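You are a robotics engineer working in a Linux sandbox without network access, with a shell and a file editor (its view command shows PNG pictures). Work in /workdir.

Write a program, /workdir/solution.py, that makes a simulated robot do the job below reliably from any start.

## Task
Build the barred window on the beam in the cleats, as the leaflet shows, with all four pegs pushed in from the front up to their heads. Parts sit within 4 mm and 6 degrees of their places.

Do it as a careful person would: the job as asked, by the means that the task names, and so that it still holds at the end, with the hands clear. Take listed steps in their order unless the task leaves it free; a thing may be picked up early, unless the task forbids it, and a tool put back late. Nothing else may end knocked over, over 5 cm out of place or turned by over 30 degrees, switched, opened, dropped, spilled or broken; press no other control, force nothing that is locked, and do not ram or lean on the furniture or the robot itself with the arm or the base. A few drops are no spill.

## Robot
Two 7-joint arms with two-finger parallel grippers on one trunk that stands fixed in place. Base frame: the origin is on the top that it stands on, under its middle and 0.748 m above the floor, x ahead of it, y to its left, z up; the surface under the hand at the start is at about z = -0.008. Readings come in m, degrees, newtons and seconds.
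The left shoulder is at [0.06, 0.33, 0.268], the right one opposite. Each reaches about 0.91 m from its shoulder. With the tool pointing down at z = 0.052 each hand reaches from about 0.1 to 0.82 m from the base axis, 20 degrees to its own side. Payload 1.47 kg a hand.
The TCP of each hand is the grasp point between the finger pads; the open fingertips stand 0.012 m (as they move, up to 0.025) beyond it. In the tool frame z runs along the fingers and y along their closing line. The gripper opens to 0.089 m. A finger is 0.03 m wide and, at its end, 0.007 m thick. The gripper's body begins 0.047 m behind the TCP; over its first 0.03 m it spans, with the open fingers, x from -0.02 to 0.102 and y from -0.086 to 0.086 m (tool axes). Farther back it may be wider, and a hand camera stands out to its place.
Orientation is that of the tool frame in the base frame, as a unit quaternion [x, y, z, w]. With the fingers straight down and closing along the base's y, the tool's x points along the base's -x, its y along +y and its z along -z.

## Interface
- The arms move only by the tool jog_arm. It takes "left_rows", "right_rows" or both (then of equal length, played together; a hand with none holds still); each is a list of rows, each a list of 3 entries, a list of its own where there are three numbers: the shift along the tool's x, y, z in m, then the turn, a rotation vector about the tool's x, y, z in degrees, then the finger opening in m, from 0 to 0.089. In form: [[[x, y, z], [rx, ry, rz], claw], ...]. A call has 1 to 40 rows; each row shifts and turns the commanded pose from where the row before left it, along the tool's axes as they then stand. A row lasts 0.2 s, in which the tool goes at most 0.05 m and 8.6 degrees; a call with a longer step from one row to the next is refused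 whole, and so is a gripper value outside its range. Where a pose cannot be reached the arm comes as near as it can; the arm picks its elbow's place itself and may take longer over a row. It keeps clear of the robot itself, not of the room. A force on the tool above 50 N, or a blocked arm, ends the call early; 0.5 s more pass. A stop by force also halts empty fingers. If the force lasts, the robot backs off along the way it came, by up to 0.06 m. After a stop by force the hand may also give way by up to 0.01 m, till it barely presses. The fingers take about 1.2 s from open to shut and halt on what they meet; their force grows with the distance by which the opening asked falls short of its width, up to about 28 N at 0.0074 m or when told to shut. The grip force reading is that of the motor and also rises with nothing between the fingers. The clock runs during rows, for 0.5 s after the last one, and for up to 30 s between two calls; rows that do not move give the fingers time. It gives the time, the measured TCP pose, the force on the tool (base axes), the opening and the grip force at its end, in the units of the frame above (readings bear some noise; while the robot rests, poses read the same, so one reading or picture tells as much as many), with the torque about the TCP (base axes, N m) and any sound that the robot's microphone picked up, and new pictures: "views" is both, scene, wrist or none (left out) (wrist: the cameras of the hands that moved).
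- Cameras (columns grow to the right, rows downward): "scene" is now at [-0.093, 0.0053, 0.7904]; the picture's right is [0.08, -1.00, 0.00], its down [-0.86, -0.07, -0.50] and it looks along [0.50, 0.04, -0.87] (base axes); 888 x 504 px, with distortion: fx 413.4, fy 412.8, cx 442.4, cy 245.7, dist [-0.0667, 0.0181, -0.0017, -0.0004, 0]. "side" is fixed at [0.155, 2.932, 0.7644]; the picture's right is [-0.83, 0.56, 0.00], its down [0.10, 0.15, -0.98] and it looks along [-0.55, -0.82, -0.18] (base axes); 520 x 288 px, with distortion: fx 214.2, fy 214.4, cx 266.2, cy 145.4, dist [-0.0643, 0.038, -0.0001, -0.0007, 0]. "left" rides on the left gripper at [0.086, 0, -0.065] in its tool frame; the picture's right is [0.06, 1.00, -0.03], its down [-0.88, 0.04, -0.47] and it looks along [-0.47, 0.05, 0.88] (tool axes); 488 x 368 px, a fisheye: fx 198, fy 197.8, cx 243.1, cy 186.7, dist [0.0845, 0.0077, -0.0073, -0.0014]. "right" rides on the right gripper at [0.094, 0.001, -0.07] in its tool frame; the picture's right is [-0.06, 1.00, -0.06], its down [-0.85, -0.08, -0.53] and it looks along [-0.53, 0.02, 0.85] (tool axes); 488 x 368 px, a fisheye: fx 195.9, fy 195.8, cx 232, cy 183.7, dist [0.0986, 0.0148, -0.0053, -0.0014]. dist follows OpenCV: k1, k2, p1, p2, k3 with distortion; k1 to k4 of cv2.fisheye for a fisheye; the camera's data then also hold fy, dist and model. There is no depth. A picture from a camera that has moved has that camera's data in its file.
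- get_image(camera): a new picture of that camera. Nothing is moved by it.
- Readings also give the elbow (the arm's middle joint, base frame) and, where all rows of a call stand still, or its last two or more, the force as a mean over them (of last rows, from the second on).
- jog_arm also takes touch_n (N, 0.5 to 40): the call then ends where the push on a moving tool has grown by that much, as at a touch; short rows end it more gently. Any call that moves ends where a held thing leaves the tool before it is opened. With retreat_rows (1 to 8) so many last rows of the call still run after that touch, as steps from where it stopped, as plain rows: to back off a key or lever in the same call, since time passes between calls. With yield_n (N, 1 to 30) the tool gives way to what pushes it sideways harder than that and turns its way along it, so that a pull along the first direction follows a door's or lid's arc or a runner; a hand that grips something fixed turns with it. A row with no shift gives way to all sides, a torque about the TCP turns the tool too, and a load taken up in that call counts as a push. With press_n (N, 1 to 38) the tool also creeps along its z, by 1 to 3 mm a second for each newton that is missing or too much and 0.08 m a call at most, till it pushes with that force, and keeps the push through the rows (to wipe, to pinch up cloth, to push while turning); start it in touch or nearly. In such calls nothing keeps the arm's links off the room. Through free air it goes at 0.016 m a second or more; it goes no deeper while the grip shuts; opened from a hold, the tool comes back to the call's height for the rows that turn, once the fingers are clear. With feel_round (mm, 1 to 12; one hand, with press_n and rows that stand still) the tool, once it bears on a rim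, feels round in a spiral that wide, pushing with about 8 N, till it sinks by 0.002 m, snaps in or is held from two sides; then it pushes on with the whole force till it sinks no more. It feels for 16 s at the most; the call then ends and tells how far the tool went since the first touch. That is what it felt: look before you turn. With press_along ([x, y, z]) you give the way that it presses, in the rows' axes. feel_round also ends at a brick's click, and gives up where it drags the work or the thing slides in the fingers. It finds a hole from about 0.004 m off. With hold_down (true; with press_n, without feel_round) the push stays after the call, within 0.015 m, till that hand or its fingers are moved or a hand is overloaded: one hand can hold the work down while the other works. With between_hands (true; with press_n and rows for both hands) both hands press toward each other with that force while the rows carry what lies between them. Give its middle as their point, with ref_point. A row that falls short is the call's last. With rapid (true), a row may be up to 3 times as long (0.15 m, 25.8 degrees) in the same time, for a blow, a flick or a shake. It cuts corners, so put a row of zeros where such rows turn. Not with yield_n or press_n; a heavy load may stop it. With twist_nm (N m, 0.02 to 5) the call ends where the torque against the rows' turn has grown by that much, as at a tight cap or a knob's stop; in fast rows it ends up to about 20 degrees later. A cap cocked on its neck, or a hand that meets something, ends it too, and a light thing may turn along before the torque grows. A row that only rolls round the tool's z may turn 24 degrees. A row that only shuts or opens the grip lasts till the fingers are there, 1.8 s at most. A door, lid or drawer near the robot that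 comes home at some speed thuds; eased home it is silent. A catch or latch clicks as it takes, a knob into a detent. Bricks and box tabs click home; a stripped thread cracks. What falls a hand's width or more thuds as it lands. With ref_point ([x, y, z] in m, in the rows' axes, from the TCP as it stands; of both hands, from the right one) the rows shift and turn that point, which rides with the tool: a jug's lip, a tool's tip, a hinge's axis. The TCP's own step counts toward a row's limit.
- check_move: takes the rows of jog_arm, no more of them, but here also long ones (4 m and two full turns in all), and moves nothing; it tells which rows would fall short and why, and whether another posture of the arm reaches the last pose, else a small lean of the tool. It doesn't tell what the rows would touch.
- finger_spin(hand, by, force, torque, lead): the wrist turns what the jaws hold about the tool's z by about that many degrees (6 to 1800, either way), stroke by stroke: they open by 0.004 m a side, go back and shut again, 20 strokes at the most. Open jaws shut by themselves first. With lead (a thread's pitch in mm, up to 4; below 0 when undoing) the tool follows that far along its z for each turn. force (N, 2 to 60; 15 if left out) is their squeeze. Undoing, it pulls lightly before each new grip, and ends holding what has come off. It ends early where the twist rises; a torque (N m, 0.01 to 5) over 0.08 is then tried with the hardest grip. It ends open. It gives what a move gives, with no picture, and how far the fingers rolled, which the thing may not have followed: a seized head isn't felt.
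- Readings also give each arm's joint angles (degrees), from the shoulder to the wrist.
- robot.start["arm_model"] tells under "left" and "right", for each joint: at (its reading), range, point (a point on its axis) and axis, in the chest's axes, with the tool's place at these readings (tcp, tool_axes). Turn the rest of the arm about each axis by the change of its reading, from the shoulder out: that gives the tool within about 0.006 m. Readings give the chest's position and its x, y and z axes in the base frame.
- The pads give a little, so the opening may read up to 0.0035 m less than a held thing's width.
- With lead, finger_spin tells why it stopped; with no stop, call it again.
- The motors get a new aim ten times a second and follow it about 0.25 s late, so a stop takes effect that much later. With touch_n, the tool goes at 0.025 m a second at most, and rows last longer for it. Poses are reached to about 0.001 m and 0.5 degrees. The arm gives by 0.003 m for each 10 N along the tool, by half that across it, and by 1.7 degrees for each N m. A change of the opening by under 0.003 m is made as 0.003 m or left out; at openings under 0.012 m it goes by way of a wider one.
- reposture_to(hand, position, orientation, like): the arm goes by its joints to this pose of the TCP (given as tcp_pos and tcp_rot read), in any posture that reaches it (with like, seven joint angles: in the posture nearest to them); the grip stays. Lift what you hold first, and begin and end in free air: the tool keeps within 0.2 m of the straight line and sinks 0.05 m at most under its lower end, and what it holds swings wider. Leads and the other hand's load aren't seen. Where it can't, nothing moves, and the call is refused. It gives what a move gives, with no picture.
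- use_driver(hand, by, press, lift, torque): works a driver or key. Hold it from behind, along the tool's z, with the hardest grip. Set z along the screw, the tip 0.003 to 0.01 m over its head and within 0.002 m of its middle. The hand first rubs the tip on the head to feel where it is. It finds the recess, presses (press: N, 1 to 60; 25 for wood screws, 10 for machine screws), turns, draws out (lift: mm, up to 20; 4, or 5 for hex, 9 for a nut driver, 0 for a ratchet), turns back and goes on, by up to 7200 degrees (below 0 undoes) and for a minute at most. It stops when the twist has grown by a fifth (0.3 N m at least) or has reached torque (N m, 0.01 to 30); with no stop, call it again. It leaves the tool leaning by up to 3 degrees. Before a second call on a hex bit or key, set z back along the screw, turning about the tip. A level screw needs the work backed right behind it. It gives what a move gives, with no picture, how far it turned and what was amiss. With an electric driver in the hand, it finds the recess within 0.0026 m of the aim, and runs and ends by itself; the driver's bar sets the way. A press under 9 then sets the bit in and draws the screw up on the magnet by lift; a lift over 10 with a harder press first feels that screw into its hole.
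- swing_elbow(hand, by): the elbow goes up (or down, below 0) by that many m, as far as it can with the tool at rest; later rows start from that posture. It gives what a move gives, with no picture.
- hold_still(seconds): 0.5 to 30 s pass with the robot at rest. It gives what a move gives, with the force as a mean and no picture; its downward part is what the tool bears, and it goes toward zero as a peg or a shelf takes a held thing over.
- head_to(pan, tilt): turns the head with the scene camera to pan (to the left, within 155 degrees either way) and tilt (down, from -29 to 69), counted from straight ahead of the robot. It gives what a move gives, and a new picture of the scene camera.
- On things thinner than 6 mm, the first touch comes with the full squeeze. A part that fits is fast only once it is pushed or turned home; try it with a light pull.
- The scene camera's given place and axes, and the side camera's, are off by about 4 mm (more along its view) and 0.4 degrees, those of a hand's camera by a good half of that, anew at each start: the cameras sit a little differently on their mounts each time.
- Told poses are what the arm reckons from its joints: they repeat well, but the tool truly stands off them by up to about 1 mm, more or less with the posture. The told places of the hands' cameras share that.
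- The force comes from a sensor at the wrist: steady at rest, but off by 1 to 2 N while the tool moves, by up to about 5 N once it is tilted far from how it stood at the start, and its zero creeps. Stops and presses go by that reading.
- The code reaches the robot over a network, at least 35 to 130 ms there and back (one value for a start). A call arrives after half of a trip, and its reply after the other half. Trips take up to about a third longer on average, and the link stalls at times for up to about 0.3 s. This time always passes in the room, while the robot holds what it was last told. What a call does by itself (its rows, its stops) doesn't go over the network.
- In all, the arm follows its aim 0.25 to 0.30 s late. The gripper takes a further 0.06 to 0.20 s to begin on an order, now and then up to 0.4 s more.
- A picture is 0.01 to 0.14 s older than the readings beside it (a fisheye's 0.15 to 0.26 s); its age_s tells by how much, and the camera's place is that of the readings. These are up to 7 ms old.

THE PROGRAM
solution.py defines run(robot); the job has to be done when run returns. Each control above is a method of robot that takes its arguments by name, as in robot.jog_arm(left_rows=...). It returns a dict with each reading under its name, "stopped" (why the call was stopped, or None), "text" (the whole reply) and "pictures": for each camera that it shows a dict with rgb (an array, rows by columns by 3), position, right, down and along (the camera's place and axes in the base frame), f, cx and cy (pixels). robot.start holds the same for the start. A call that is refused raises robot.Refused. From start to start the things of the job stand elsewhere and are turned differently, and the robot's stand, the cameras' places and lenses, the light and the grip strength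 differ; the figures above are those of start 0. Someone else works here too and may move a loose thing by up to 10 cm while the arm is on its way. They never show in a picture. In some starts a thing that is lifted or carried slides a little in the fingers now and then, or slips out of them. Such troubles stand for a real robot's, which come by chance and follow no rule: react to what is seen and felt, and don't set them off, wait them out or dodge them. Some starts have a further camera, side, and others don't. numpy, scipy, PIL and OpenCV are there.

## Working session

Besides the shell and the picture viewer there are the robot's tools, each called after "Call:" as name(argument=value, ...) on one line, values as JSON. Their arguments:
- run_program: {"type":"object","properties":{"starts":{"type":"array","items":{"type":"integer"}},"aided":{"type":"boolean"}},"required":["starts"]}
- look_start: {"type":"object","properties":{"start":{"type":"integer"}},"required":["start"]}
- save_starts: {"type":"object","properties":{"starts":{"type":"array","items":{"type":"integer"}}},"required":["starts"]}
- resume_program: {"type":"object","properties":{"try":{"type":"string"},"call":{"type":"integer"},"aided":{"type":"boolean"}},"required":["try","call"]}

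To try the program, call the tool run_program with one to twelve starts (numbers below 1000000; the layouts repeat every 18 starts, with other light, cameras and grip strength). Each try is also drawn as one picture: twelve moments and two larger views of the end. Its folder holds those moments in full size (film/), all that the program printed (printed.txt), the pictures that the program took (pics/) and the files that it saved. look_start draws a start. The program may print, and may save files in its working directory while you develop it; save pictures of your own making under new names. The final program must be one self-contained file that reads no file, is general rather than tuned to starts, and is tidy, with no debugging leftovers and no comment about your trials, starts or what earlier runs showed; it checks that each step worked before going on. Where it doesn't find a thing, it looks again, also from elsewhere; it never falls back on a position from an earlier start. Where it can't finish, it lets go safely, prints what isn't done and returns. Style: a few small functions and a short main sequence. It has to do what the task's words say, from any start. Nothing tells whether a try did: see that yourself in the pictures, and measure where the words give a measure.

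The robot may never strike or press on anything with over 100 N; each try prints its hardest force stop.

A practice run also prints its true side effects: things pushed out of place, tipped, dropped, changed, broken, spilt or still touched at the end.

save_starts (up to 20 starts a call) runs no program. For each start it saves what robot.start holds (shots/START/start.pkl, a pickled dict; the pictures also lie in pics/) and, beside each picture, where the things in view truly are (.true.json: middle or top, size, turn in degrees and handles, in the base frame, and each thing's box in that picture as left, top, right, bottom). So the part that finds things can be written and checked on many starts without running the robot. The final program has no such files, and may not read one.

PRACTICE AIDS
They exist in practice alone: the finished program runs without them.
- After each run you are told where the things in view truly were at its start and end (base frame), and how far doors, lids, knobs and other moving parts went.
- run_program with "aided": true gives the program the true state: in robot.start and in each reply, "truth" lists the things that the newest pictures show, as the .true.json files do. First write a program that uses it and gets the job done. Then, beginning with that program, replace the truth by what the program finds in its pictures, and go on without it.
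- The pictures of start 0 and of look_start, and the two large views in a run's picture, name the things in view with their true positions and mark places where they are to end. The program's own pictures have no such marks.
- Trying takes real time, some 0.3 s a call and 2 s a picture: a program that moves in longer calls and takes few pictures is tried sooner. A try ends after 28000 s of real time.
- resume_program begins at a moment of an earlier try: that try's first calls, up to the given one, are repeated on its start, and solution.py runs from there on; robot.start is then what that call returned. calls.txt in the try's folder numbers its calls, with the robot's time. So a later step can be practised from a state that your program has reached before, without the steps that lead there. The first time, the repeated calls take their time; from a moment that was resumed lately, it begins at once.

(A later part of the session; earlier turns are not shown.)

```bash
cd /workdir && cat src/e_arm.py src/f_site.py
```

```text
# ---------------------------------------------------------------- the robot

WIDE = 0.089
DOWN = turn(Y, 180)
MAST = np.array([box((-0.05, 0.05), (-0.05, 0.05), (-0.02, 0.078)), box((-0.03, 0.075), (-0.027, 0.027), (0.078, 0.1)),
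                 turn(Y, -8) @ box((-0.04, 0.03), (-0.027, 0.027), (0.1, 0.85))]
                + [box((-0.03, 0.14), (k * 0.262, k * 0.398), (-0.02, 0)) for k in SIDES])
COLUMN = np.array([turn(Z, yaw) @ box((-r, r), (-0.55 * r, 0.55 * r), z) for yaw in (0, 60, 120)
                   for r, z in ((0.062, (-0.27, -0.25)), (0.046, (-0.27, -0.05)))])
HAND_BALLS = np.array([(0, 0, -back, 0.04) for back in (0.24, 0.19, 0.14, 0.1)]
                      + [(0, k * 0.047, -0.06, 0.015) for k in SIDES] + [(0, 0, -back, 0.025) for back in (0.035, 0)]
                      + [(0.097, 0, -0.08, 0.022)])


def fingertip(opening):
    """How far the fingertips stand beyond the TCP."""
    return np.sqrt(0.055 ** 2 - (opening / 2 - 0.009) ** 2) - 0.03


class Arm:
    """An arm with its gripper and camera: aim is the commanded pose of the tool, pose the measured one."""

    def __init__(self, robot, name):
        start = robot.start
        self.robot, self.name = robot, name
        self.chain = Chain(start["arm_model"][name], pose(start["chest position"], np.transpose(start["chest axes"])))
        self.column = pose(self.chain.shoulder) @ COLUMN
        self.stem = np.array([(*self.chain.shoulder[:2], z, 0.055) for z in np.arange(0.02, 0.27, 0.04)])
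        self.read(start)
        self.aim, self.claw = self.pose, min(self.opening, WIDE)
        self.mount, self.camera_error = inverse(self.pose) @ camera_pose(start["pictures"][name]), np.zeros(6)
        self.load, self.hold, self.refused = None, None, NO_POSTURES

    def read(self, reply):
        position, rotation, force, self.opening, joints = (
            reply[f"{self.name}_{key}"] for key in ("tcp_pos", "tcp_rot", "wrist_force", "opening", "joint angles"))
        self.pose = pose(position, Rotation.from_quat(rotation).as_matrix())
        self.force, self.q = np.array(reply.get(f"{self.name}_mean force", force)), np.radians(joints)

    def picture(self):
        picture = self.robot.get_image(camera=self.name)["pictures"][self.name]
        self.pose = camera_pose(picture) @ inverse(self.mount)
        return picture

    def hand(self, opening):
        """Boxes round the hand, in the tool's frame."""
        side, tip = opening / 2, fingertip(opening)
        boxes = [box((-0.022, 0.034), (-0.052, 0.052), (-0.08, -0.047)),
                 box((-0.039, 0.039), (-0.052, 0.052), (-0.29, -0.08)),
                 box((-0.062, 0.07), (-0.018, 0.018), (-0.125, -0.078)),
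                 self.mount @ box((-0.015, 0.015), (-0.015, 0.015), (-0.03, 0.002))]
        for k in SIDES:
            boxes += [box((-x, x), (k * side, k * (side + y)), z) for x, y, z in (
                (0.016, 0.007, (tip - 0.042, tip)), (0.012, 0.013, (tip - 0.042, tip - 0.01)),
                (0.016, 0.026, (tip - 0.058, tip - 0.038)), (0.008, 0.056 - 0.14 * opening, (-0.085, tip - 0.052)))]
        return np.array(boxes)

    def riding(self):
        """Boxes round the hand and its load, in the tool's frame."""
        return np.vstack([self.hand(self.opening), self.hold @ self.load.solids if self.load else NO_BOXES])

    def balls(self, q):
        """The arm with its hand and load in these postures, much as the robot reckons when it keeps clear of itself."""
        (T, links), riding = self.chain.links(q), HAND_BALLS
        if self.load:
            riding = np.vstack([riding, np.insert(carry(self.hold, self.load.spine(7)), 3, 0.01, -1)])
        return np.hstack([links, np.insert(carry(T, riding[:, :3]), 3, riding[:, 3], -1)])

    def boxes(self):
        """Boxes round the whole arm as it stands."""
        return np.vstack([self.column, cubes(self.chain.links(self.q[None])[1][0]), self.pose @ self.hand(self.opening)])

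    def rows(self, goals):
        steps = inverse(np.vstack([self.aim[None], goals[:-1]])) @ goals
        return [[step[:3, 3].tolist(), np.degrees(rotvec(step)).tolist(), self.claw] for step in steps]

    def move(self, *way, step=0.045, rest=0, **touch):
        """Takes the tool along a way, then rests for so many rows. Tells whether nothing stopped it."""
        goals = densify([self.aim, *way, *way[-1:] * rest], step)
        for chunk in np.array_split(goals, (len(goals) + 39) // 40):
            reply = self.robot.jog_arm(**{f"{self.name}_rows": self.rows(chunk)}, **touch)
            self.read(reply)
            distance, degrees = (0, 0) if touch and not reply["stopped"] else apart(self.pose, chunk[-1])
            kept_turn = degrees < 1.5 and (not reply["stopped"] or apart(self.aim, chunk[-1])[1] < 0.01)
            self.aim = pose((self.pose if reply["stopped"] or distance > 0.003 else chunk[-1])[:3, 3],
                            (chunk[-1] if kept_turn else self.pose)[:3, :3])
            if reply["stopped"] or distance > 0.02 or degrees > 5:
                return False
        return True

    def glide(self, *way, **options):
        """A move through free air, with one correction if it ends a little off."""
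        if not (self.move(*way, **options) and (np.allclose(self.aim, way[-1]) or self.move(way[-1], **options))):
            raise Trouble("the arm was stopped on its way")

    def feel(self, by, force, step=0.003):
        """Shifts the tool slowly, in one call, till it meets that force. Tells whether it got to the end."""
        return self.move(pose(by) @ self.aim, step=max(step, np.linalg.norm(by) / 39), touch_n=force)

    def push(self, by, force):
        """Shifts the tool as far as that force takes it, then eases off.

        From the first touch it goes step by step, gives way to what pushes it sideways, and wriggles where it sticks.
        """
        way, end, free = unit(by), self.pose[:3, 3] + by, self.force
        self.feel(by, 4, 0.002)
        least, stuck = np.inf, 0
        while stuck < 7 and (to_go := (end - self.pose[:3, 3]) @ way) > 0.001:
            least, stuck = (to_go, 0) if to_go < least - 0.001 else (least, stuck + 1)
            felt = self.force - free
            sideways, ahead = felt - felt @ way * way, min(to_go + 0.001, 0.003, 0.0004 * (force + felt @ way))
            wriggle = Rotation.from_rotvec(2.1 * stuck * way).apply(unit(np.cross(way, X + Z))) * (stuck > 2)
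            aside = 0.001 * sideways / max(np.linalg.norm(sideways), 2.5) + 0.002 * wriggle
            if not self.feel(ahead * way + aside, 40, 0.005):
                break
        self.feel((self.pose - self.aim)[:3, 3], 40, 0.005)

    def grip(self, opening):
        self.claw = float(opening)
        self.move(self.aim)

    def would_reach(self, way):
        """Whether the robot itself finds nothing amiss with a way."""
        reply = self.robot.check_move(**{f"{self.name}_rows": self.rows(np.array(way))})
        return f"{self.name} hand would fall short" not in reply

    def reposture(self, q):
        """Goes by the joints to a posture; tells whether the robot agreed to."""
        goal = self.chain.forward(q[None])[0][0]
        try:
            self.read(self.robot.reposture_to(hand=self.name, position=goal[:3, 3].tolist(), like=np.degrees(q).tolist(),
                                              orientation=Rotation.from_matrix(goal[:3, :3]).as_quat().tolist()))
        except self.robot.Refused:
            return False
        self.aim = goal if apart(goal, self.pose)[0] < 0.005 else self.pose
        if self.aim is not goal:
            raise Trouble("the arm was stopped on its way")
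        return True


# ---------------------------------------------------------------- getting about

UNSURVEYED = box((-0.2, 1), (-1, 1), (-0.1, 0.22))[None]


class Site:
    """What is known of the bench: the bottom beam, the loose parts and those built in."""

    def __init__(self, robot):
        self.arms = [Arm(robot, "left"), Arm(robot, "right")]
        self.beam, self.loose, self.built, self.lost, self.doubted = None, [], [], [], []
        self.leaflet, self.keep_out = leaflet(0, 0.33), UNSURVEYED

    @property
    def frame(self):
        """Maps the kit's nominal measures in the window's frame to the base frame."""
        return self.beam.pose @ np.diag([self.beam.scale] * 3 + [1])

    def at(self, x, y, z):
        return self.beam.pose @ shift(*np.multiply((x, y, z), self.beam.scale))

    def point(self, x, y, z=0.0):
        return self.at(x, y, z)[:3, 3]

    def parts(self, *without):
        """The parts that are not in a hand."""
        without = [None, *without] + [arm.load for arm in self.arms]
        return [part for part in [self.beam] + self.loose + self.built if part not in without]

    def solids(self, *without):
        """Boxes round what things can rest on."""
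        return np.vstack([self.frame @ FURNITURE] + [part.boxes() for part in self.parts(*without)])

    def obstacles(self, *without):
        """Boxes round all that the arms keep clear of."""
        return np.vstack([MAST, self.keep_out] + ([self.solids(*without), self.frame @ self.leaflet] if self.beam else []))

    def lose(self, part, doubted=False):
        """Notes that a part has to be looked for. A doubted one may never have been where it was believed to be."""
        self.loose.remove(part)
        self.lost.append(part)
        self.doubted += [part] * doubted

    def other(self, arm):
        return self.arms[arm is self.arms[0]]

    def nearer(self, point):
        return self.arms[int(point[1] < 0)]

    def view(self, arm):
        return View(arm.picture(), arm, np.vstack([MAST] + [each.boxes() for each in self.arms]))


class Space:
    """What an arm has to keep clear of: things in the room, the robot's trunk, and the other arm in some postures."""

    def __init__(self, site, arm, things, postures=NO_POSTURES):
        other = site.other(arm)
        self.arm, self.things, self.balls, links = arm, things, other.stem, NO_BOXES
        if len(postures):
            self.things = np.vstack([things, *(other.chain.forward(postures)[0][:, None] @ other.riding())])
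            self.balls = np.vstack([other.stem, *other.balls(postures)])
            links = np.vstack(cubes(other.chain.links(postures)[1]))
        self.boxes = np.vstack([self.things, arm.column, other.column, links])

    def hand_gaps(self, poses, riding):
        return clearance(poses.reshape(-1, 1, 4, 4) @ riding, self.boxes).reshape(poses.shape[:-2])

    def arm_gaps(self, q):
        """The room that there is to spare round the arm in each posture."""
        balls = self.arm.balls(q)
        own = np.min([ball_gaps(balls, self.balls), ball_gaps(balls[:, FOREARM_ON], self.arm.stem),
                      ball_gaps(balls[:, FOREARM_ON], balls[:, SHOULDER])], 0)
        return np.minimum(own - 0.02, clearance(cubes(balls[:, ELBOW_TO_WRIST]), self.things, 0.045) - 0.015)

    def rate(self, goals, hand, margin, *approaches):
        """Two postures for each goal and their costs, infinite where the arm can't reach or isn't clear by the margin.

        The same has to hold at the poses from which the goals are approached.
        """
        chain, postures, costs = self.arm.chain, np.zeros((len(goals), 2, 7)), np.full((len(goals), 2), np.inf)
        gaps = self.hand_gaps(np.array([goals, *approaches]), hand).min(0)
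        if gaps.max(initial=-1) > margin:
            postures[gaps > margin], costs[gaps > margin] = chain.postures(goals[gaps > margin])
        i, j = np.nonzero(np.isfinite(costs))
        if len(i):
            room = self.arm_gaps(postures[i, j])
            for poses in approaches:
                q, miss = chain.solve(postures[i, j], poses[i], 4)
                room = np.where(miss < 0.002, np.minimum(room, self.arm_gaps(q)), -1)
            refusals = (np.abs(postures[i, j, None] - self.arm.refused).max(-1) < 0.2).sum(1)
            costs[i, j] += np.where(room > margin - 0.008, 1.5 * crowding(room) + crowding(gaps[i]) + refusals, np.inf)
        return postures, costs


def crowding(gaps, ample=0.03):
    """A cost that grows as gaps shrink."""
    return (1 - gaps / ample) ** 2


def raised(arm, ends, postures, height, wander):
    """Poses and postures over the two ends of a way, drawn toward the shoulder where the arm would be stretched."""
    rise = np.maximum(0, height - ends[:, 2:3, 3])
    ends = pose(rise * Z + RANDOM.normal(0, wander / 2, (2, 3))) @ ends
    for _ in range(4):
        q, miss = arm.chain.solve(postures, ends, 10)
        stretched = (q[:, 3:4] < 0.8) & (rise > 0)
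        if not stretched.any():
            break
        ends = pose(0.05 * stretched * unit((arm.chain.shoulder - ends[:, :3, 3]) * (1, 1, 0))) @ ends
    return ends, q, miss.max() < 0.002 and not stretched.any()


def swing_between(space, riding, q, wander):
    """Postures that lead from one to another; with wander, in the freest of many bows."""
    chain, share = space.arm.chain, np.linspace(0, 1, int(np.abs(q[1] - q[0]).max() / 0.4 + 80 * wander) + 2)[:, None]
    bows = RANDOM.normal(0, 8 * wander, (40 if wander else 1, 1, 7)) * (1, 1, 0, 1, 0.5, 1, 1)
    swings = np.clip(q[0] + share * (q[1] - q[0]) + np.sin(np.pi * share) * bows, chain.low + 0.06, chain.high - 0.06)
    postures = swings.reshape(-1, 7)
    gaps = np.minimum(space.hand_gaps(chain.forward(postures)[0], riding), space.arm_gaps(postures))
    return swings[(crowding(gaps).reshape(len(bows), -1).sum(1) + np.abs(bows).sum((1, 2))).argmin()]


def routes(space, goal, posture, wander):
    """Ways that rise, swing over and come down to the goal with the arm and its load clear, best first.

    Where the swing is high above everything, it may go by the joints to the posture given with it.
    """
    arm, found = space.arm, []
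    riding = np.vstack([arm.riding(), pose(-0.02 * goal[2, :3]) @ arm.hold @ arm.load.solids if arm.load else NO_BOXES])
    for height in (0, 0.1, 0.18, 0.26, 0.33, 0.38, 0.44, 0.5):
        ends, q, reached = raised(arm, np.array([arm.aim, goal]), np.array([arm.q, posture]), height, wander)
        if not reached:
            continue
        swing = swing_between(space, riding, q, wander)
        way = [arm.aim, ends[0], *arm.chain.forward(swing)[0][1:-1], ends[1], goal]
        gaps = space.hand_gaps(densify(way, 0.012, 5), riding)
        if gaps.min() < min(0.008, gaps[0], gaps[-1]) - 0.001:
            continue
        trails = [(trail, None) for trail in [arm.chain.follow(arm.q, way)] if trail is not None]
        if carry(ends[:, None] @ riding, CORNERS)[..., 2].min() > 0.285 and not (wander and arm.load):
            trails.append((np.vstack([arm.q, np.linspace(*q, len(swing)), posture]), q[1]))
        for trail, by_joints in trails:
            room = space.arm_gaps(trail)
            if room.min() > min(-0.01, room[0] - 0.003):
                cost = (1 + 30 * crowding(gaps)).sum() + 100 * crowding(room[1:]).max() + 10 * (by_joints is not None)
                found.append((cost + 150 * np.abs(trail[-1] - posture).max() ** 2, way, by_joints))
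    return sorted(found, key=lambda route: route[0])


def travel(site, arm, goal, posture, keep_clear=NO_BOXES):
    """Takes the tool through free air to a goal, with the arm in about that posture."""
    if np.allclose(goal, arm.aim):
        return
    space = Space(site, arm, np.vstack([site.obstacles(), keep_clear]), site.other(arm).q[None])
    for wander in (0, 0.02, 0.04, 0.06, 0.08, 0.1):
        for _, way, by_joints in routes(space, goal, posture, wander)[:1 if wander else 3]:
            if by_joints is not None:
                if not arm.would_reach(way[:2]):
                    continue
                arm.glide(way[1])
                way = way[-2:] if arm.reposture(by_joints) else way[1:]
            if arm.would_reach(way):
                return arm.glide(*way[1:], rest=2)
            if by_joints is not None:
                break
    log("NOWAY", arm.name, np.degrees(posture).round(), space.arm_gaps(np.array([arm.q, posture])).round(3))
    arm.refused = np.vstack([arm.refused, posture])
    raise NoWay("there is no free way")


def best_few(costs, postures):
    """The indices of a few cheap goals and their postures, each unlike those before it."""
    found = []
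    while len(found) < 4 and np.isfinite(costs).any():
        found.append(np.unravel_index(costs.argmin(), costs.shape))
        costs = costs + 3 * np.exp(-((postures - postures[found[-1]])[..., :4] ** 2).sum(-1) / 0.5)
        costs[found[-1]] = np.inf
    return found


def go_to_best(site, arm, goals, penalties, coming):
    """Takes a hand to a cheap one of many goals, well clear of the other arm now and in its coming postures."""
    space = Space(site, arm, site.obstacles(), np.vstack([site.other(arm).q, coming]))
    order = np.argsort(penalties - 0.7 * RANDOM.gumbel(size=len(goals)))[:2500]
    order = order[space.hand_gaps(goals[order], arm.riding()) > 0.015]
    for tried in np.array_split(order, len(order) // 800 + 1):
        postures, costs = space.rate(goals[tried], arm.riding(), 0.015)
        fine = np.isfinite(costs)
        if fine.any():
            costs[fine] += 3 * crowding(np.minimum(ball_gaps(arm.balls(postures[fine])[:, ELBOW], space.balls), 0.2), 0.2)
        for i, j in best_few(costs + penalties[tried, None] + 0.12 * np.abs(postures - arm.q).max(-1), postures):
            with suppress(NoWay):
                log("goto", arm.name, "%.1f %.1f" % (costs[i, j], penalties[tried[i]]), len(order), fine.sum())
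                return travel(site, arm, goals[tried[i]], postures[i, j])
    raise NoWay("there is no place for the hand")


def aim_camera(site, arm, points, distance, sights, coming=NO_POSTURES):
    """Takes a hand camera to where it sees some points from about that far, along one of the lines of sight."""
    yaw, tilt, aside, factor = RANDOM.uniform((0, -90, -0.8, 0), (360, 45, 0.8, 1), (12000, 4)).T
    turned, gaze = turn(Z, yaw) @ turn(Y, 180 - tilt), turn(Y, -20)[:3, 2]
    rays = distance * (1 + 1.4 * factor[:, None] ** 2) * carry(turned, unit(gaze + aside[:, None, None] * Y))[:, 0]
    goals = np.vstack([arm.aim[None], pose(points[0] - rays) @ turned @ pose(-arm.mount[:3, 3])])
    rays = points[0] - (goals @ arm.mount)[:, :3, 3]
    screens = np.vstack([MAST, arm.column, site.other(arm).boxes()] + [part.cores() for part in site.parts()])
    penalties = (1.5 * np.abs(np.linalg.norm(rays, axis=1) / distance - 1) + 4 * (1 - unit(rays) @ unit(sights).T).min(1)
                 + ((unit(rays)[:, None] @ goals[:, :3, :3])[:, 0] - gaze) ** 2 @ (6, 2.5, 4))
    penalties[0] -= 0.3
    near = np.linalg.norm(goals[:, :3, 3] - 0.25 * goals[:, :3, 2] - arm.chain.shoulder, axis=1) < 0.71
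    penalties[near] += 3 * sum(hidden(point, points[0] - rays[near], screens) for point in points)
    go_to_best(site, arm, goals[near & (penalties < 9)], penalties[near & (penalties < 9)], coming)


def look_at(site, arm, target, distance, *sights):
    """A list with a view of a point along a line of sight in the window's axes; empty if the arm can't get there."""
    with suppress(NoWay):
        points = target + np.outer((0, 0.012, -0.012), Y)
        aim_camera(site, arm, points, distance, sights @ (site.beam.pose if site.beam else UPRIGHT)[:3, :3].T)
        return [site.view(arm)]
    return []


def stand_aside(site, arm, coming=NO_POSTURES):
    side = np.sign(arm.chain.shoulder[1])
    bearing, reach, yaw = np.array(list(product(range(-40, 161, 20), (0.3, 0.42, 0.54), range(0, 360, 60)))).T
    goals = pose(arm.chain.shoulder) @ turn(Z, side * bearing) @ pose(np.outer(reach, X) + 0.1 * Z) @ turn(Z, yaw) @ DOWN
    away = np.linalg.norm((goals[:, :3, 3] - site.beam.centre)[:, :2], axis=1)
    go_to_best(site, arm, goals, 6 * np.maximum(0, 0.5 - away) + (bearing > 120), coming)


def make_room(site, arm, coming=NO_POSTURES):
    """Takes the other arm aside, clear of this one's coming postures. If this one hems it in, it goes first."""
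    try:
        stand_aside(site, site.other(arm), coming)
    except NoWay:
        stand_aside(site, arm)
        stand_aside(site, site.other(arm), coming)
```

```bash
cd /workdir && cat src/h_plan.py src/i_work.py
```

```text
# ---------------------------------------------------------------- choosing a grip

TILTS = range(-90, 91, 15)
GRIPS = {  # heights on the part; turns of the hand round it; its tilts; how far beyond the TCP that height is held
    "post": [((0.055, 0.03, 0), turn(Z, [0, 90]), TILTS, (0.008, 0.016, 0.023)),
             ((0,), turn(Z, [0, 90]), (-90, 90), (0.03, 0.0335, 0.035))],                       # where it lies against a rack
    "bar": [((0.066, 0.04, 0), [UPRIGHT], TILTS, (0.005, 0.013, 0.021, 0.023))],
    "collar": [((0.014, 0.004), [UPRIGHT], TILTS, (0.018, 0.021, 0.023))],
    "strap": [((0,), [UPRIGHT], (0,), (0.016, 0.02, 0.0225, 0.024))],
    "top beam": [((0,), [UPRIGHT], (0, -15, 15), (0.012, 0.024)), ((0,), turn(X, [90]), (0,), (0.034,)),
                 ((0,), shift(y=-0.01) @ turn(X, [90]), (-40, 40), (0.034,))],
    "peg": [((0,), shift(y=-0.005) @ turn(Z, [90, -90]), (-20, -12, 0, 12, 20), (0.0235, 0.026)),  # across the head
            ((0.0074,), turn(Z, [0, 180]), (-52, 52), (0.0261,)),                               # by a corner of it
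            ((0,), turn(Z, [0, 180]), (-25, 25), (0.0304,))]}
SPINS = {"post": turn(Z, [0, 180]), "bar": turn(Z, np.arange(0, 360, 15)), "collar": turn(Z, np.arange(0, 360, 15)),
         "strap": turn(Z, [0, 180]), "top beam": turn(Z, [0, 180]), "peg": turn(Y, [0, 90, 180, 270])}
FORCES = {"post": 15, "bar": 7, "collar": 7, "strap": 9, "top beam": 15, "peg": 15}  # with which parts are fitted in
LET_GO, SLACK = 0.008, 0.004
WORK_SPACE = box((-0.4, 0.4), (-0.4, 0.25), (0, 0.1))[None]

Grip = namedtuple("Grip", "penalty tool width opening askew")
Plan = namedtuple("Plan", "cost arm part place grip take give q_take q_give")
Place = namedtuple("Place", "seat out entry leeway mates hover", defaults=(Z, 0, 0, (), 0.032))
Place.__doc__ = """Where a part belongs, the direction from which it comes, how far out it first meets its mates,
how far out it may be let go, those mates, and how far short of them it stops to be looked at."""


def grips(part):
    """The ways to hold a part, with the tool's pose in the part's frame, best first.

    A peg may be taken a little askew across its head: it rolls flat against the pads.
    """
    found = []
    for rank, family in enumerate(GRIPS[part.kind]):
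        rolls = (0, -12, 12) if part.kind == "peg" and not rank else (0,)
        for (i, height), (_, turned), (_, tilt), (j, depth), (k, gap), (_, roll) in product(
                *map(enumerate, [*family, (0.013, 0.007), rolls])):
            tool = shift(z=height * part.scale) @ turned @ turn(Y, 180 + tilt) @ shift(z=-depth)
            width = np.ptp(carry(part.solids[0], CORNERS) @ tool[:3, 1])
            penalty = rank + 0.25 * (i + j) + 0.6 * k + abs(tilt) / 150 + abs(roll) / 20
            found.append(Grip(penalty, tool, width, width + gap, turn(Y, roll)))
    return sorted(found, key=lambda grip: grip.penalty)


def stand_off(part):
    """How far the hand stays back from a part before and after it holds it."""
    return {"post": 0.09, "bar": 0.09, "peg": 0.033}.get(part.kind, 0.06)


def swept(boxes, by):
    return np.vstack([pose(share * by) @ boxes for share in (0, 0.33, 0.67, 1)])


def rate_gives(space, place, gives, opening):
    """For each pose of the tool on a part: how far out from its place it has to let go, postures and costs.

    Once the part is in the hand, less room will do.
    """
    outs, slack = np.arange(0, place.entry + place.hover + 0.002, 0.003), SLACK * bool(space.arm.load)
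    way, hand = pose(outs[:, None] * place.out)[:, None] @ place.seat @ gives, space.arm.hand(opening + LET_GO)
    blocked = space.hand_gaps(way, hand) + slack / 4 < (0.002 if place.entry else 0)
    last = np.minimum(np.maximum.accumulate(blocked[::-1]).sum(0), len(outs) - 1)
    goals, costs = way[last, np.arange(len(gives))], np.full((len(gives), 2), np.inf)
    postures, near = np.zeros((len(gives), 2, 7)), outs[last] <= place.leeway + slack
    postures[near], costs[near] = space.rate(goals[near], hand, -slack / 4, way[-1, near])
    crossing = np.maximum(0, goals[:, 1, 2] * np.sign(space.arm.chain.shoulder[1]))  # shuts the other hand's camera out
    costs += (outs[last] / (place.leeway + SLACK) + 0.3 * (lean(-goals[:, :3, 2]) / 90) ** 2 + crossing)[:, None]
    return outs[last], postures, costs


def plan_move(site, part, start, place, doubt, hopeless):
    """The cheapest arm and grip that take a part from a pose to a place, or None. With doubt, the choice varies.

    Grips that fail at either end are noted in the set hopeless, and are not tried there again.
    """
    spins, spaces, plan = SPINS[part.kind], [Space(site, arm, site.obstacles(part)) for arm in site.arms], None
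    turns = spins if part.kind in ("peg", "top beam") else np.vstack([spins, turn(X, 180) @ spins])
    for (number, grip), space in product(enumerate(grips(part)), spaces):
        if plan and 1.5 * grip.penalty + 1.2 > plan.cost:
            break
        hand, ends = space.arm.hand(grip.opening), [(number, space.arm, end.tobytes()) for end in (start, place.seat)]
        if hopeless.intersection(ends) or clearance((grip.tool @ hand[:4])[None], part.solids)[0] < 0.003:
            continue
        takes, gives = turns @ grip.askew @ grip.tool, spins @ grip.tool
        q_take, take_costs = space.rate(start @ takes, hand, 0.0005, shift(z=stand_off(part)) @ start @ takes)
        _, q_give, give_costs = rate_gives(space, place, gives, grip.width)
        hopeless.update(end for end, costs in zip(ends, (take_costs, give_costs)) if np.isinf(costs).all())
        costs = (take_costs.reshape(-1, 1) + give_costs.ravel() + grip.penalty + RANDOM.uniform(0, doubt)
                 + RANDOM.uniform(0, doubt, (take_costs.size, 1))
                 + 0.08 * np.abs(q_take.reshape(-1, 1, 7) - q_give.reshape(-1, 7)).max(-1))
        i, j = np.unravel_index(costs.argmin(), costs.shape)
        if costs[i, j] < (plan.cost if plan else np.inf):
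            plan = Plan(costs[i, j], space.arm, part, place, grip, takes[i // 2], gives[j // 2],
                        q_take.reshape(-1, 7)[i], q_give.reshape(-1, 7)[j])
    return plan


def cheapest(plans, good):
    """The first plan that costs less than good, else the cheapest of the first few, else None."""
    found = []
    for plan in filter(None, plans):
        found.append(plan)
        if plan.cost < good or len(found) == 6:
            break
    return min(found, key=lambda plan: plan.cost, default=None)


def free_spots(site, part, rest):
    """Poses in which a part rests on flat ground with room round it, those easiest to get at first."""
    spots = carry(site.frame @ box((-0.68, 0.68), (-0.25, 0.36), (0, 0)), RANDOM.uniform(-1, 1, (1500, 3)))
    poses = pose(spots * (1, 1, 0)) @ turn(Z, RANDOM.uniform(0, 360, len(spots))) @ rest
    corners = carry(poses, part.corners)
    heights = ground(corners + 0.015 * unit(corners - poses[:, None, :3, 3]), site.frame @ FLOORS)
    poses[:, 2, 3] = heights[:, 0] - corners[..., 2].min(1)
    things = np.vstack([site.obstacles(part), site.frame @ WORK_SPACE if part.kind == "top beam" else NO_BOXES]
                       + [arm.column for arm in site.arms])
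    tops, boxes = carry(things, CORNERS)[..., 2].max(1) - site.beam.centre[2], poses[:, None] @ part.solids
    reach = np.min([np.linalg.norm((spots - arm.chain.shoulder)[:, :2], axis=1) for arm in site.arms], 0)
    costs = (0.5 * np.linalg.norm(spots - site.beam.centre, axis=1) + np.abs(reach - 0.38)
             - 2 * clearance(boxes, things[tops > 0.07], 0.12) + RANDOM.uniform(0, 0.4, len(poses)))
    free = ((np.ptp(heights, axis=1) == 0) & (clearance(boxes, things[tops > 0.002], 0.04) > 0.035)
            & (np.abs(carry(inverse(site.beam.pose), corners)[..., :2]) < (0.7, 0.38)).all((1, 2)))
    return poses[free][np.argsort(costs[free])[:40]]


def plan_stopover(site, part, place, doubt, hopeless):
    """A plan to set a part down at a spot from where it can be taken to its place, or None."""
    def both_legs(spot):
        plan = plan_move(site, part, part.pose, Place(spot), doubt, hopeless)
        onward = plan and plan_move(site, part, spot, place, doubt, hopeless)
        return onward and plan._replace(cost=plan.cost + onward.cost)

    spots = free_spots(site, part, LYING if part.kind in ("post", "bar") else UPRIGHT)
    return cheapest(map(both_legs, spots), 4.5 + 2 * doubt)


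# ---------------------------------------------------------------- handling a part

def take(site, plan):
    """Looks at a part once more, grips it and lifts it."""
    arm, part, up = plan.arm, plan.part, stand_off(plan.part) * Z
    make_room(site, arm, np.array([plan.q_take, plan.q_give]))
    arm.grip(plan.grip.opening)
    travel(site, arm, pose(up) @ part.pose @ plan.take, plan.q_take)
    was = part.pose
    views = [site.view(arm)]
    score = confirm(part, views, site.parts(part), level(part, (3, 3, 0.5), (0.2, 0.2, 3)), reaches=FAR)
    log("take", part.kind, round(score, 2), ((part.pose - was)[:3, 3] * 1000).round(1), round(apart(was, part.pose)[1], 1)); dump(views, [part], "t")
    if score < (0.2 if part.kind == "peg" else 0.33):
        site.lose(part, doubted=True)
        raise Trouble(f"a {part.kind} is no longer where it was")
    arm.glide(pose(up) @ part.pose @ plan.take)
    if not arm.feel(-up, 6, 0.004):
        arm.move(shift(z=0.001) @ arm.aim)
    if apart(arm.pose, part.pose @ plan.take)[0] < 0.005:
        arm.grip(0)
    if not -0.004 < arm.opening - plan.grip.width < 0.003:
        arm.grip(plan.grip.opening)
        arm.feel(up, 10, 0.005)
        site.lose(part, doubted=True)
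        raise Trouble(f"the fingers missed a {part.kind}")
    offset = (inverse(arm.pose) @ part.pose @ plan.take)[:3, 3]
    arm.load, arm.hold = part, pose(offset * (1, 0, 1)) @ inverse(plan.give)
    arm.glide(pose(up) @ arm.aim, step=0.012)


def let_go(arm, away):
    """Opens the fingers a little, draws them back and takes the hand away from its load. Gives that part."""
    part, arm.load = arm.load, None
    part.pose = arm.pose @ arm.hold
    arm.grip(min(arm.opening + LET_GO, WIDE))
    back = arm.aim @ shift(z=-0.013)
    arm.move(back, back, pose(away) @ back, step=0.012, rest=1)
    return part


def bring(site, arm, place, doubt=0.0):
    """Carries the load, as it is now held, to a little way outside a place. Gives the posture for letting go."""
    gives, other = SPINS[arm.load.kind] @ inverse(arm.hold), site.other(arm)
    _, postures, costs = rate_gives(Space(site, arm, site.obstacles()), place, gives, arm.opening)
    costs += 0.08 * np.abs(postures - arm.q).max(-1) + RANDOM.uniform(0, doubt, costs.shape)
    for i, j in best_few(costs, postures):
        with suppress(NoWay):
            arm.hold, coming = inverse(gives[i]), np.linspace(arm.q, postures[i, j], 4)
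            if ball_gaps(arm.balls(coming), other.balls(other.q[None])).min() < 0.12:
                with suppress(NoWay):
                    stand_aside(site, other, coming)
            travel(site, arm, pose((place.entry + place.hover) * place.out) @ place.seat @ gives[i], postures[i, j])
            return postures[i, j]
    raise NoWay(f"the {arm.load.kind} can't be brought to its place as it is held")


def set_down(site, arm, place):
    bring(site, arm, place)
    arm.feel(-(place.hover + 0.01) * Z, 4, 0.002)
    return let_go(arm, stand_off(arm.load) * Z)


def put_aside(site, arm):
    """Sets the load down wherever there is room for it, as flat as the hand allows."""
    tools = turn(Y, np.arange(90, 271, 2))
    rests, hands = tools @ arm.hold, tools[:, None] @ arm.hand(arm.opening + LET_GO)
    feet = np.minimum(carry(rests, arm.load.corners)[..., 2].min(1), carry(hands, CORNERS)[..., 2].min((1, 2)) - 0.002)
    heights = carry(rests, arm.load.corners)[..., 2].mean(1) - feet + 0.005 * tools[:, 2, 2]
    for rest in rests[np.argsort(heights)[[0, 3, 8, 15, 25]], :3, :3]:
        for spot in free_spots(site, arm.load, pose(rotation=rest))[:15]:
            with suppress(NoWay):
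                return site.lose(set_down(site, arm, Place(spot, leeway=0.02)))
    raise NoWay(f"there is no room to set a {arm.load.kind} down")


# ---------------------------------------------------------------- fitting a part in

def possible(site, arm, holds):
    """Those of the holds in which the load is between the pads and reaches into no other part."""
    pads = shift(z=fingertip(arm.opening)) @ box((-0.014, 0.014), (-0.001, 0.001), (-0.04, 0))[None]
    loads = holds[:, None] @ arm.load.solids
    return holds[(clearance(loads, pads, 0.001) < 0) & (clearance(arm.pose @ loads, site.solids(), 0.0) > -0.004)]


def slid_holds(site, arm, hold, views):
    """The likeliest ways in which the load may have slid or turned between the fingers."""
    holds = hold[None]
    for children, scatter in ((6000, 1), (80, 0.25), (80, 0.1)):
        steps = RANDOM.normal(0, scatter, (len(holds), children, 6)) * spread((10, 0, 13), (0, 14, 0))
        brood = (twist(steps * RANDOM.choice([0.1, 1], steps.shape)) @ holds[:, None]).reshape(-1, 4, 4)
        brood = np.vstack([hold[None], possible(site, arm, brood)])
        holds = brood[np.argsort(-sum(view.scores(arm.load.edges[::2], arm.pose @ brood, 0) for view in views))]
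        holds = holds[np.sort(np.unique(np.floor(holds[:, (0, 2), 3] / 0.008), axis=0, return_index=True)[1])[:25]]
    return [hold, *holds[:4]]


def lengthwise_holds(site, arm, hold, views):
    """The likeliest holds that differ only by a slide along the load, which few of its edges show."""
    along, edges = np.eye(3)[np.ptp(arm.load.corners, axis=0).argmax()], arm.load.edges
    holds = hold @ pose(np.outer(np.arange(-0.04, 0.04, 0.0007), along))
    scores = sum(view.scores(edges[np.abs(edges[:, 3:6] @ along) < 0.9], arm.pose @ holds, 1) for view in views)
    peaks = np.flatnonzero(scores == maximum_filter1d(scores, 13))
    return [hold, *possible(site, arm, holds[peaks[np.argsort(-scores[peaks])]])[:4]]


def play(site, part):
    """A built-in part's freedom to sway about the bottom beam."""
    foot = pose(part.centre * (1, 1, 0) + site.point(0, 0, 0.03) * Z, site.beam.pose[:3, :3])
    return foot, {"beam": spread(0, 0), "top beam": spread(1, 0.3)}.get(part.kind, spread((0.3, 0.3, 0.5), 0.5))


def fit_beside(site, part, freedom, mates, views):
    """Fits a part together with the bottom beam and its mates. Gives its support and the mates as seen."""
    seen = [mate.moved(mate.pose) for mate in (site.beam, *mates)]
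    free = [(part, *freedom)] + [(mate, *play(site, mate)) for mate in seen]
    return fit(free, views, site.parts(part, site.beam, *mates), FAR, sway=2.5)[0], seen[1:]


def sight_in(site, arm, place):
    """Sees with both hands' cameras how the load is held. Gives the seat, shifted to where its mates' tops are."""
    def trial(guess):
        load = arm.load.moved(arm.pose @ guess)
        support, mates = fit_beside(site, load, (arm.pose, spread((3, 1, 3), (0.7, 4, 0.7))), place.mates, views)
        slid = np.abs(carry(load.pose - arm.pose @ arm.hold, load.corners)).max()
        return support - min(0.04, 5 * slid), inverse(arm.pose) @ load.pose, mates

    views, hold = [site.view(arm), site.view(site.other(arm))], arm.hold
    for guesses in (slid_holds, lengthwise_holds) * 2:
        support, hold, mates = best(map(trial, guesses(site, arm, hold, views)))
    mouth = shift(*place.seat[:2, 3], site.point(0, 0, 0.21)[2])
    drifts = [(mate.pose @ inverse(was.pose) @ mouth - mouth)[:3, 3] for mate, was in zip(mates, place.mates)]
    note(site, views, [arm.load.moved(arm.pose @ hold), site.beam, *mates], arm, arm.load.moved(arm.pose @ hold), support, [], np.array(drifts or [0 * Z]))
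    if support < 0.35:
        raise Trouble(f"the {arm.load.kind} can't be made out in the hand")
    arm.hold = hold
    return pose(np.mean(drifts or [0 * Z], 0)) @ place.seat


def watch(site, arm, place, posture):
    """Takes the other hand's camera to where it sees the load meet its place, across the first camera's view."""
    leading = (arm.load.corners @ place.seat[:3, :3].T @ place.out).min()
    mouth = place.seat[:3, 3] + (place.entry + leading) * place.out
    across = np.cross(place.out, mouth - (arm.aim @ arm.mount)[:3, 3])
    aim_camera(site, site.other(arm), mouth + np.outer((0, 0.015, 0.035), place.out), 0.11 + 0.7 * arm.load.corners.max(),
               np.outer(SIDES, across), posture[None])


def line_up(site, arm, place, aside):
    """Brings the load in line with its place, or a little aside, just outside it.

    Gives the tool's pose for letting go, or None if the load has slid too far for the hand to stay where it is.
    """
    for _ in range(3):
        before = arm.hold
        seat = pose(aside) @ sight_in(site, arm, place)
        give = inverse(arm.hold)
        releases, _, costs = rate_gives(Space(site, arm, site.obstacles()), place, give[None], arm.opening)
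        if np.isinf(costs).all() or apart(inverse(before), give)[0] > 0.015 or apart(before, arm.hold)[1] > 5:
            return None
        outside = pose((place.entry + 0.008) * place.out) @ seat
        distance, degrees = apart(arm.pose @ arm.hold, outside)
        arm.glide(outside @ give, rest=2)
        if distance < 0.004 and degrees < 2:
            break
    return pose(releases[0] * place.out) @ seat @ give


def slide_in(arm, place, goal, force):
    """Pushes the load in toward the tool's goal. Tells whether it is far enough in to be let go."""
    arm.push(((goal - arm.pose)[:3, 3] @ place.out - 0.001) * place.out, force)
    out = (arm.pose @ arm.hold - place.seat)[:3, 3] @ place.out
    log("out", round(out * 1000, 1), "of", round(place.entry * 1000), "goal", round((goal @ arm.hold - place.seat)[:3, 3] @ place.out * 1000), force)
    return out < place.leeway + SLACK


def put_in(site, arm, place):
    """Carries the load to its place and fits it in under the eye of the other hand."""
    for attempt in range(5):
        posture = bring(site, arm, place, 0.2 * attempt)
        try:
            watch(site, arm, place, posture)
        except NoWay:
            log("NO WATCHER")
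            if attempt < 2:
                arm.refused = np.vstack([arm.refused, posture])
                continue
        goal = line_up(site, arm, place, np.cross(place.out, RANDOM.normal(0, 0.0004 * attempt, 3)))
        if goal is not None:
            outside = arm.aim
            if slide_in(arm, place, goal, FORCES[arm.load.kind] + attempt):
                return site.lose(let_go(arm, stand_off(arm.load) * place.out))
            arm.glide(outside, step=0.008)
    raise Trouble(f"a {arm.load.kind} would not go in")


def press_home(site, part, place, force):
    """Pushes a part the rest of its way with the tips of shut fingers, with about that force at most."""
    spin, tilt, roll = np.array(list(product(range(0, 360, 10), (10, 30, 45, 60, 70, 76), range(0, 360, 90)))).T
    outward = pose(rotation=Rotation.align_vectors(place.out, Z)[0].as_matrix())
    turned = outward @ turn(Z, spin) @ turn(Y, 180 - tilt) @ turn(Z, roll)
    tips = carry(turned, CORNERS * (0.014, 0.006, 0) + (fingertip(0) - 0.003) * Z)
    leading = (tips @ place.out < (tips @ place.out).min(1, keepdims=True) + 1e-4)[..., None]
    face = place.seat[:3, 3] + (part.corners @ place.seat[:3, :3].T @ place.out).max() * place.out
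    homes = pose(face - tips.mean(1, where=leading)) @ turned
    run_up = ((part.centre - place.seat[:3, 3]) @ place.out + 0.012) * place.out
    choices = []
    for arm in site.arms:
        postures, costs = Space(site, arm, site.obstacles()).rate(homes, arm.hand(0), 0.003, pose(run_up) @ homes)
        costs += (tilt[:, None] / 80) ** 2 + RANDOM.uniform(0, 0.2, costs.shape)
        choices += [(costs[i, j], arm, pose(run_up) @ homes[i], postures[i, j]) for i, j in best_few(costs, postures)]
    for cost, arm, goal, posture in sorted(choices, key=lambda choice: choice[0]):
        with suppress(NoWay):
            log("PUSH", arm.name, round(cost, 1), (inverse(site.beam.pose) @ goal)[:3, (0, 2)].T.round(2))
            make_room(site, arm, posture[None])
            arm.grip(0)
            travel(site, arm, goal, posture, part.boxes())
            arm.push(-run_up - 0.016 * place.out, force)
            return arm.glide(goal, step=0.01)
    raise NoWay(f"the {part.kind} can't be pushed home")
```

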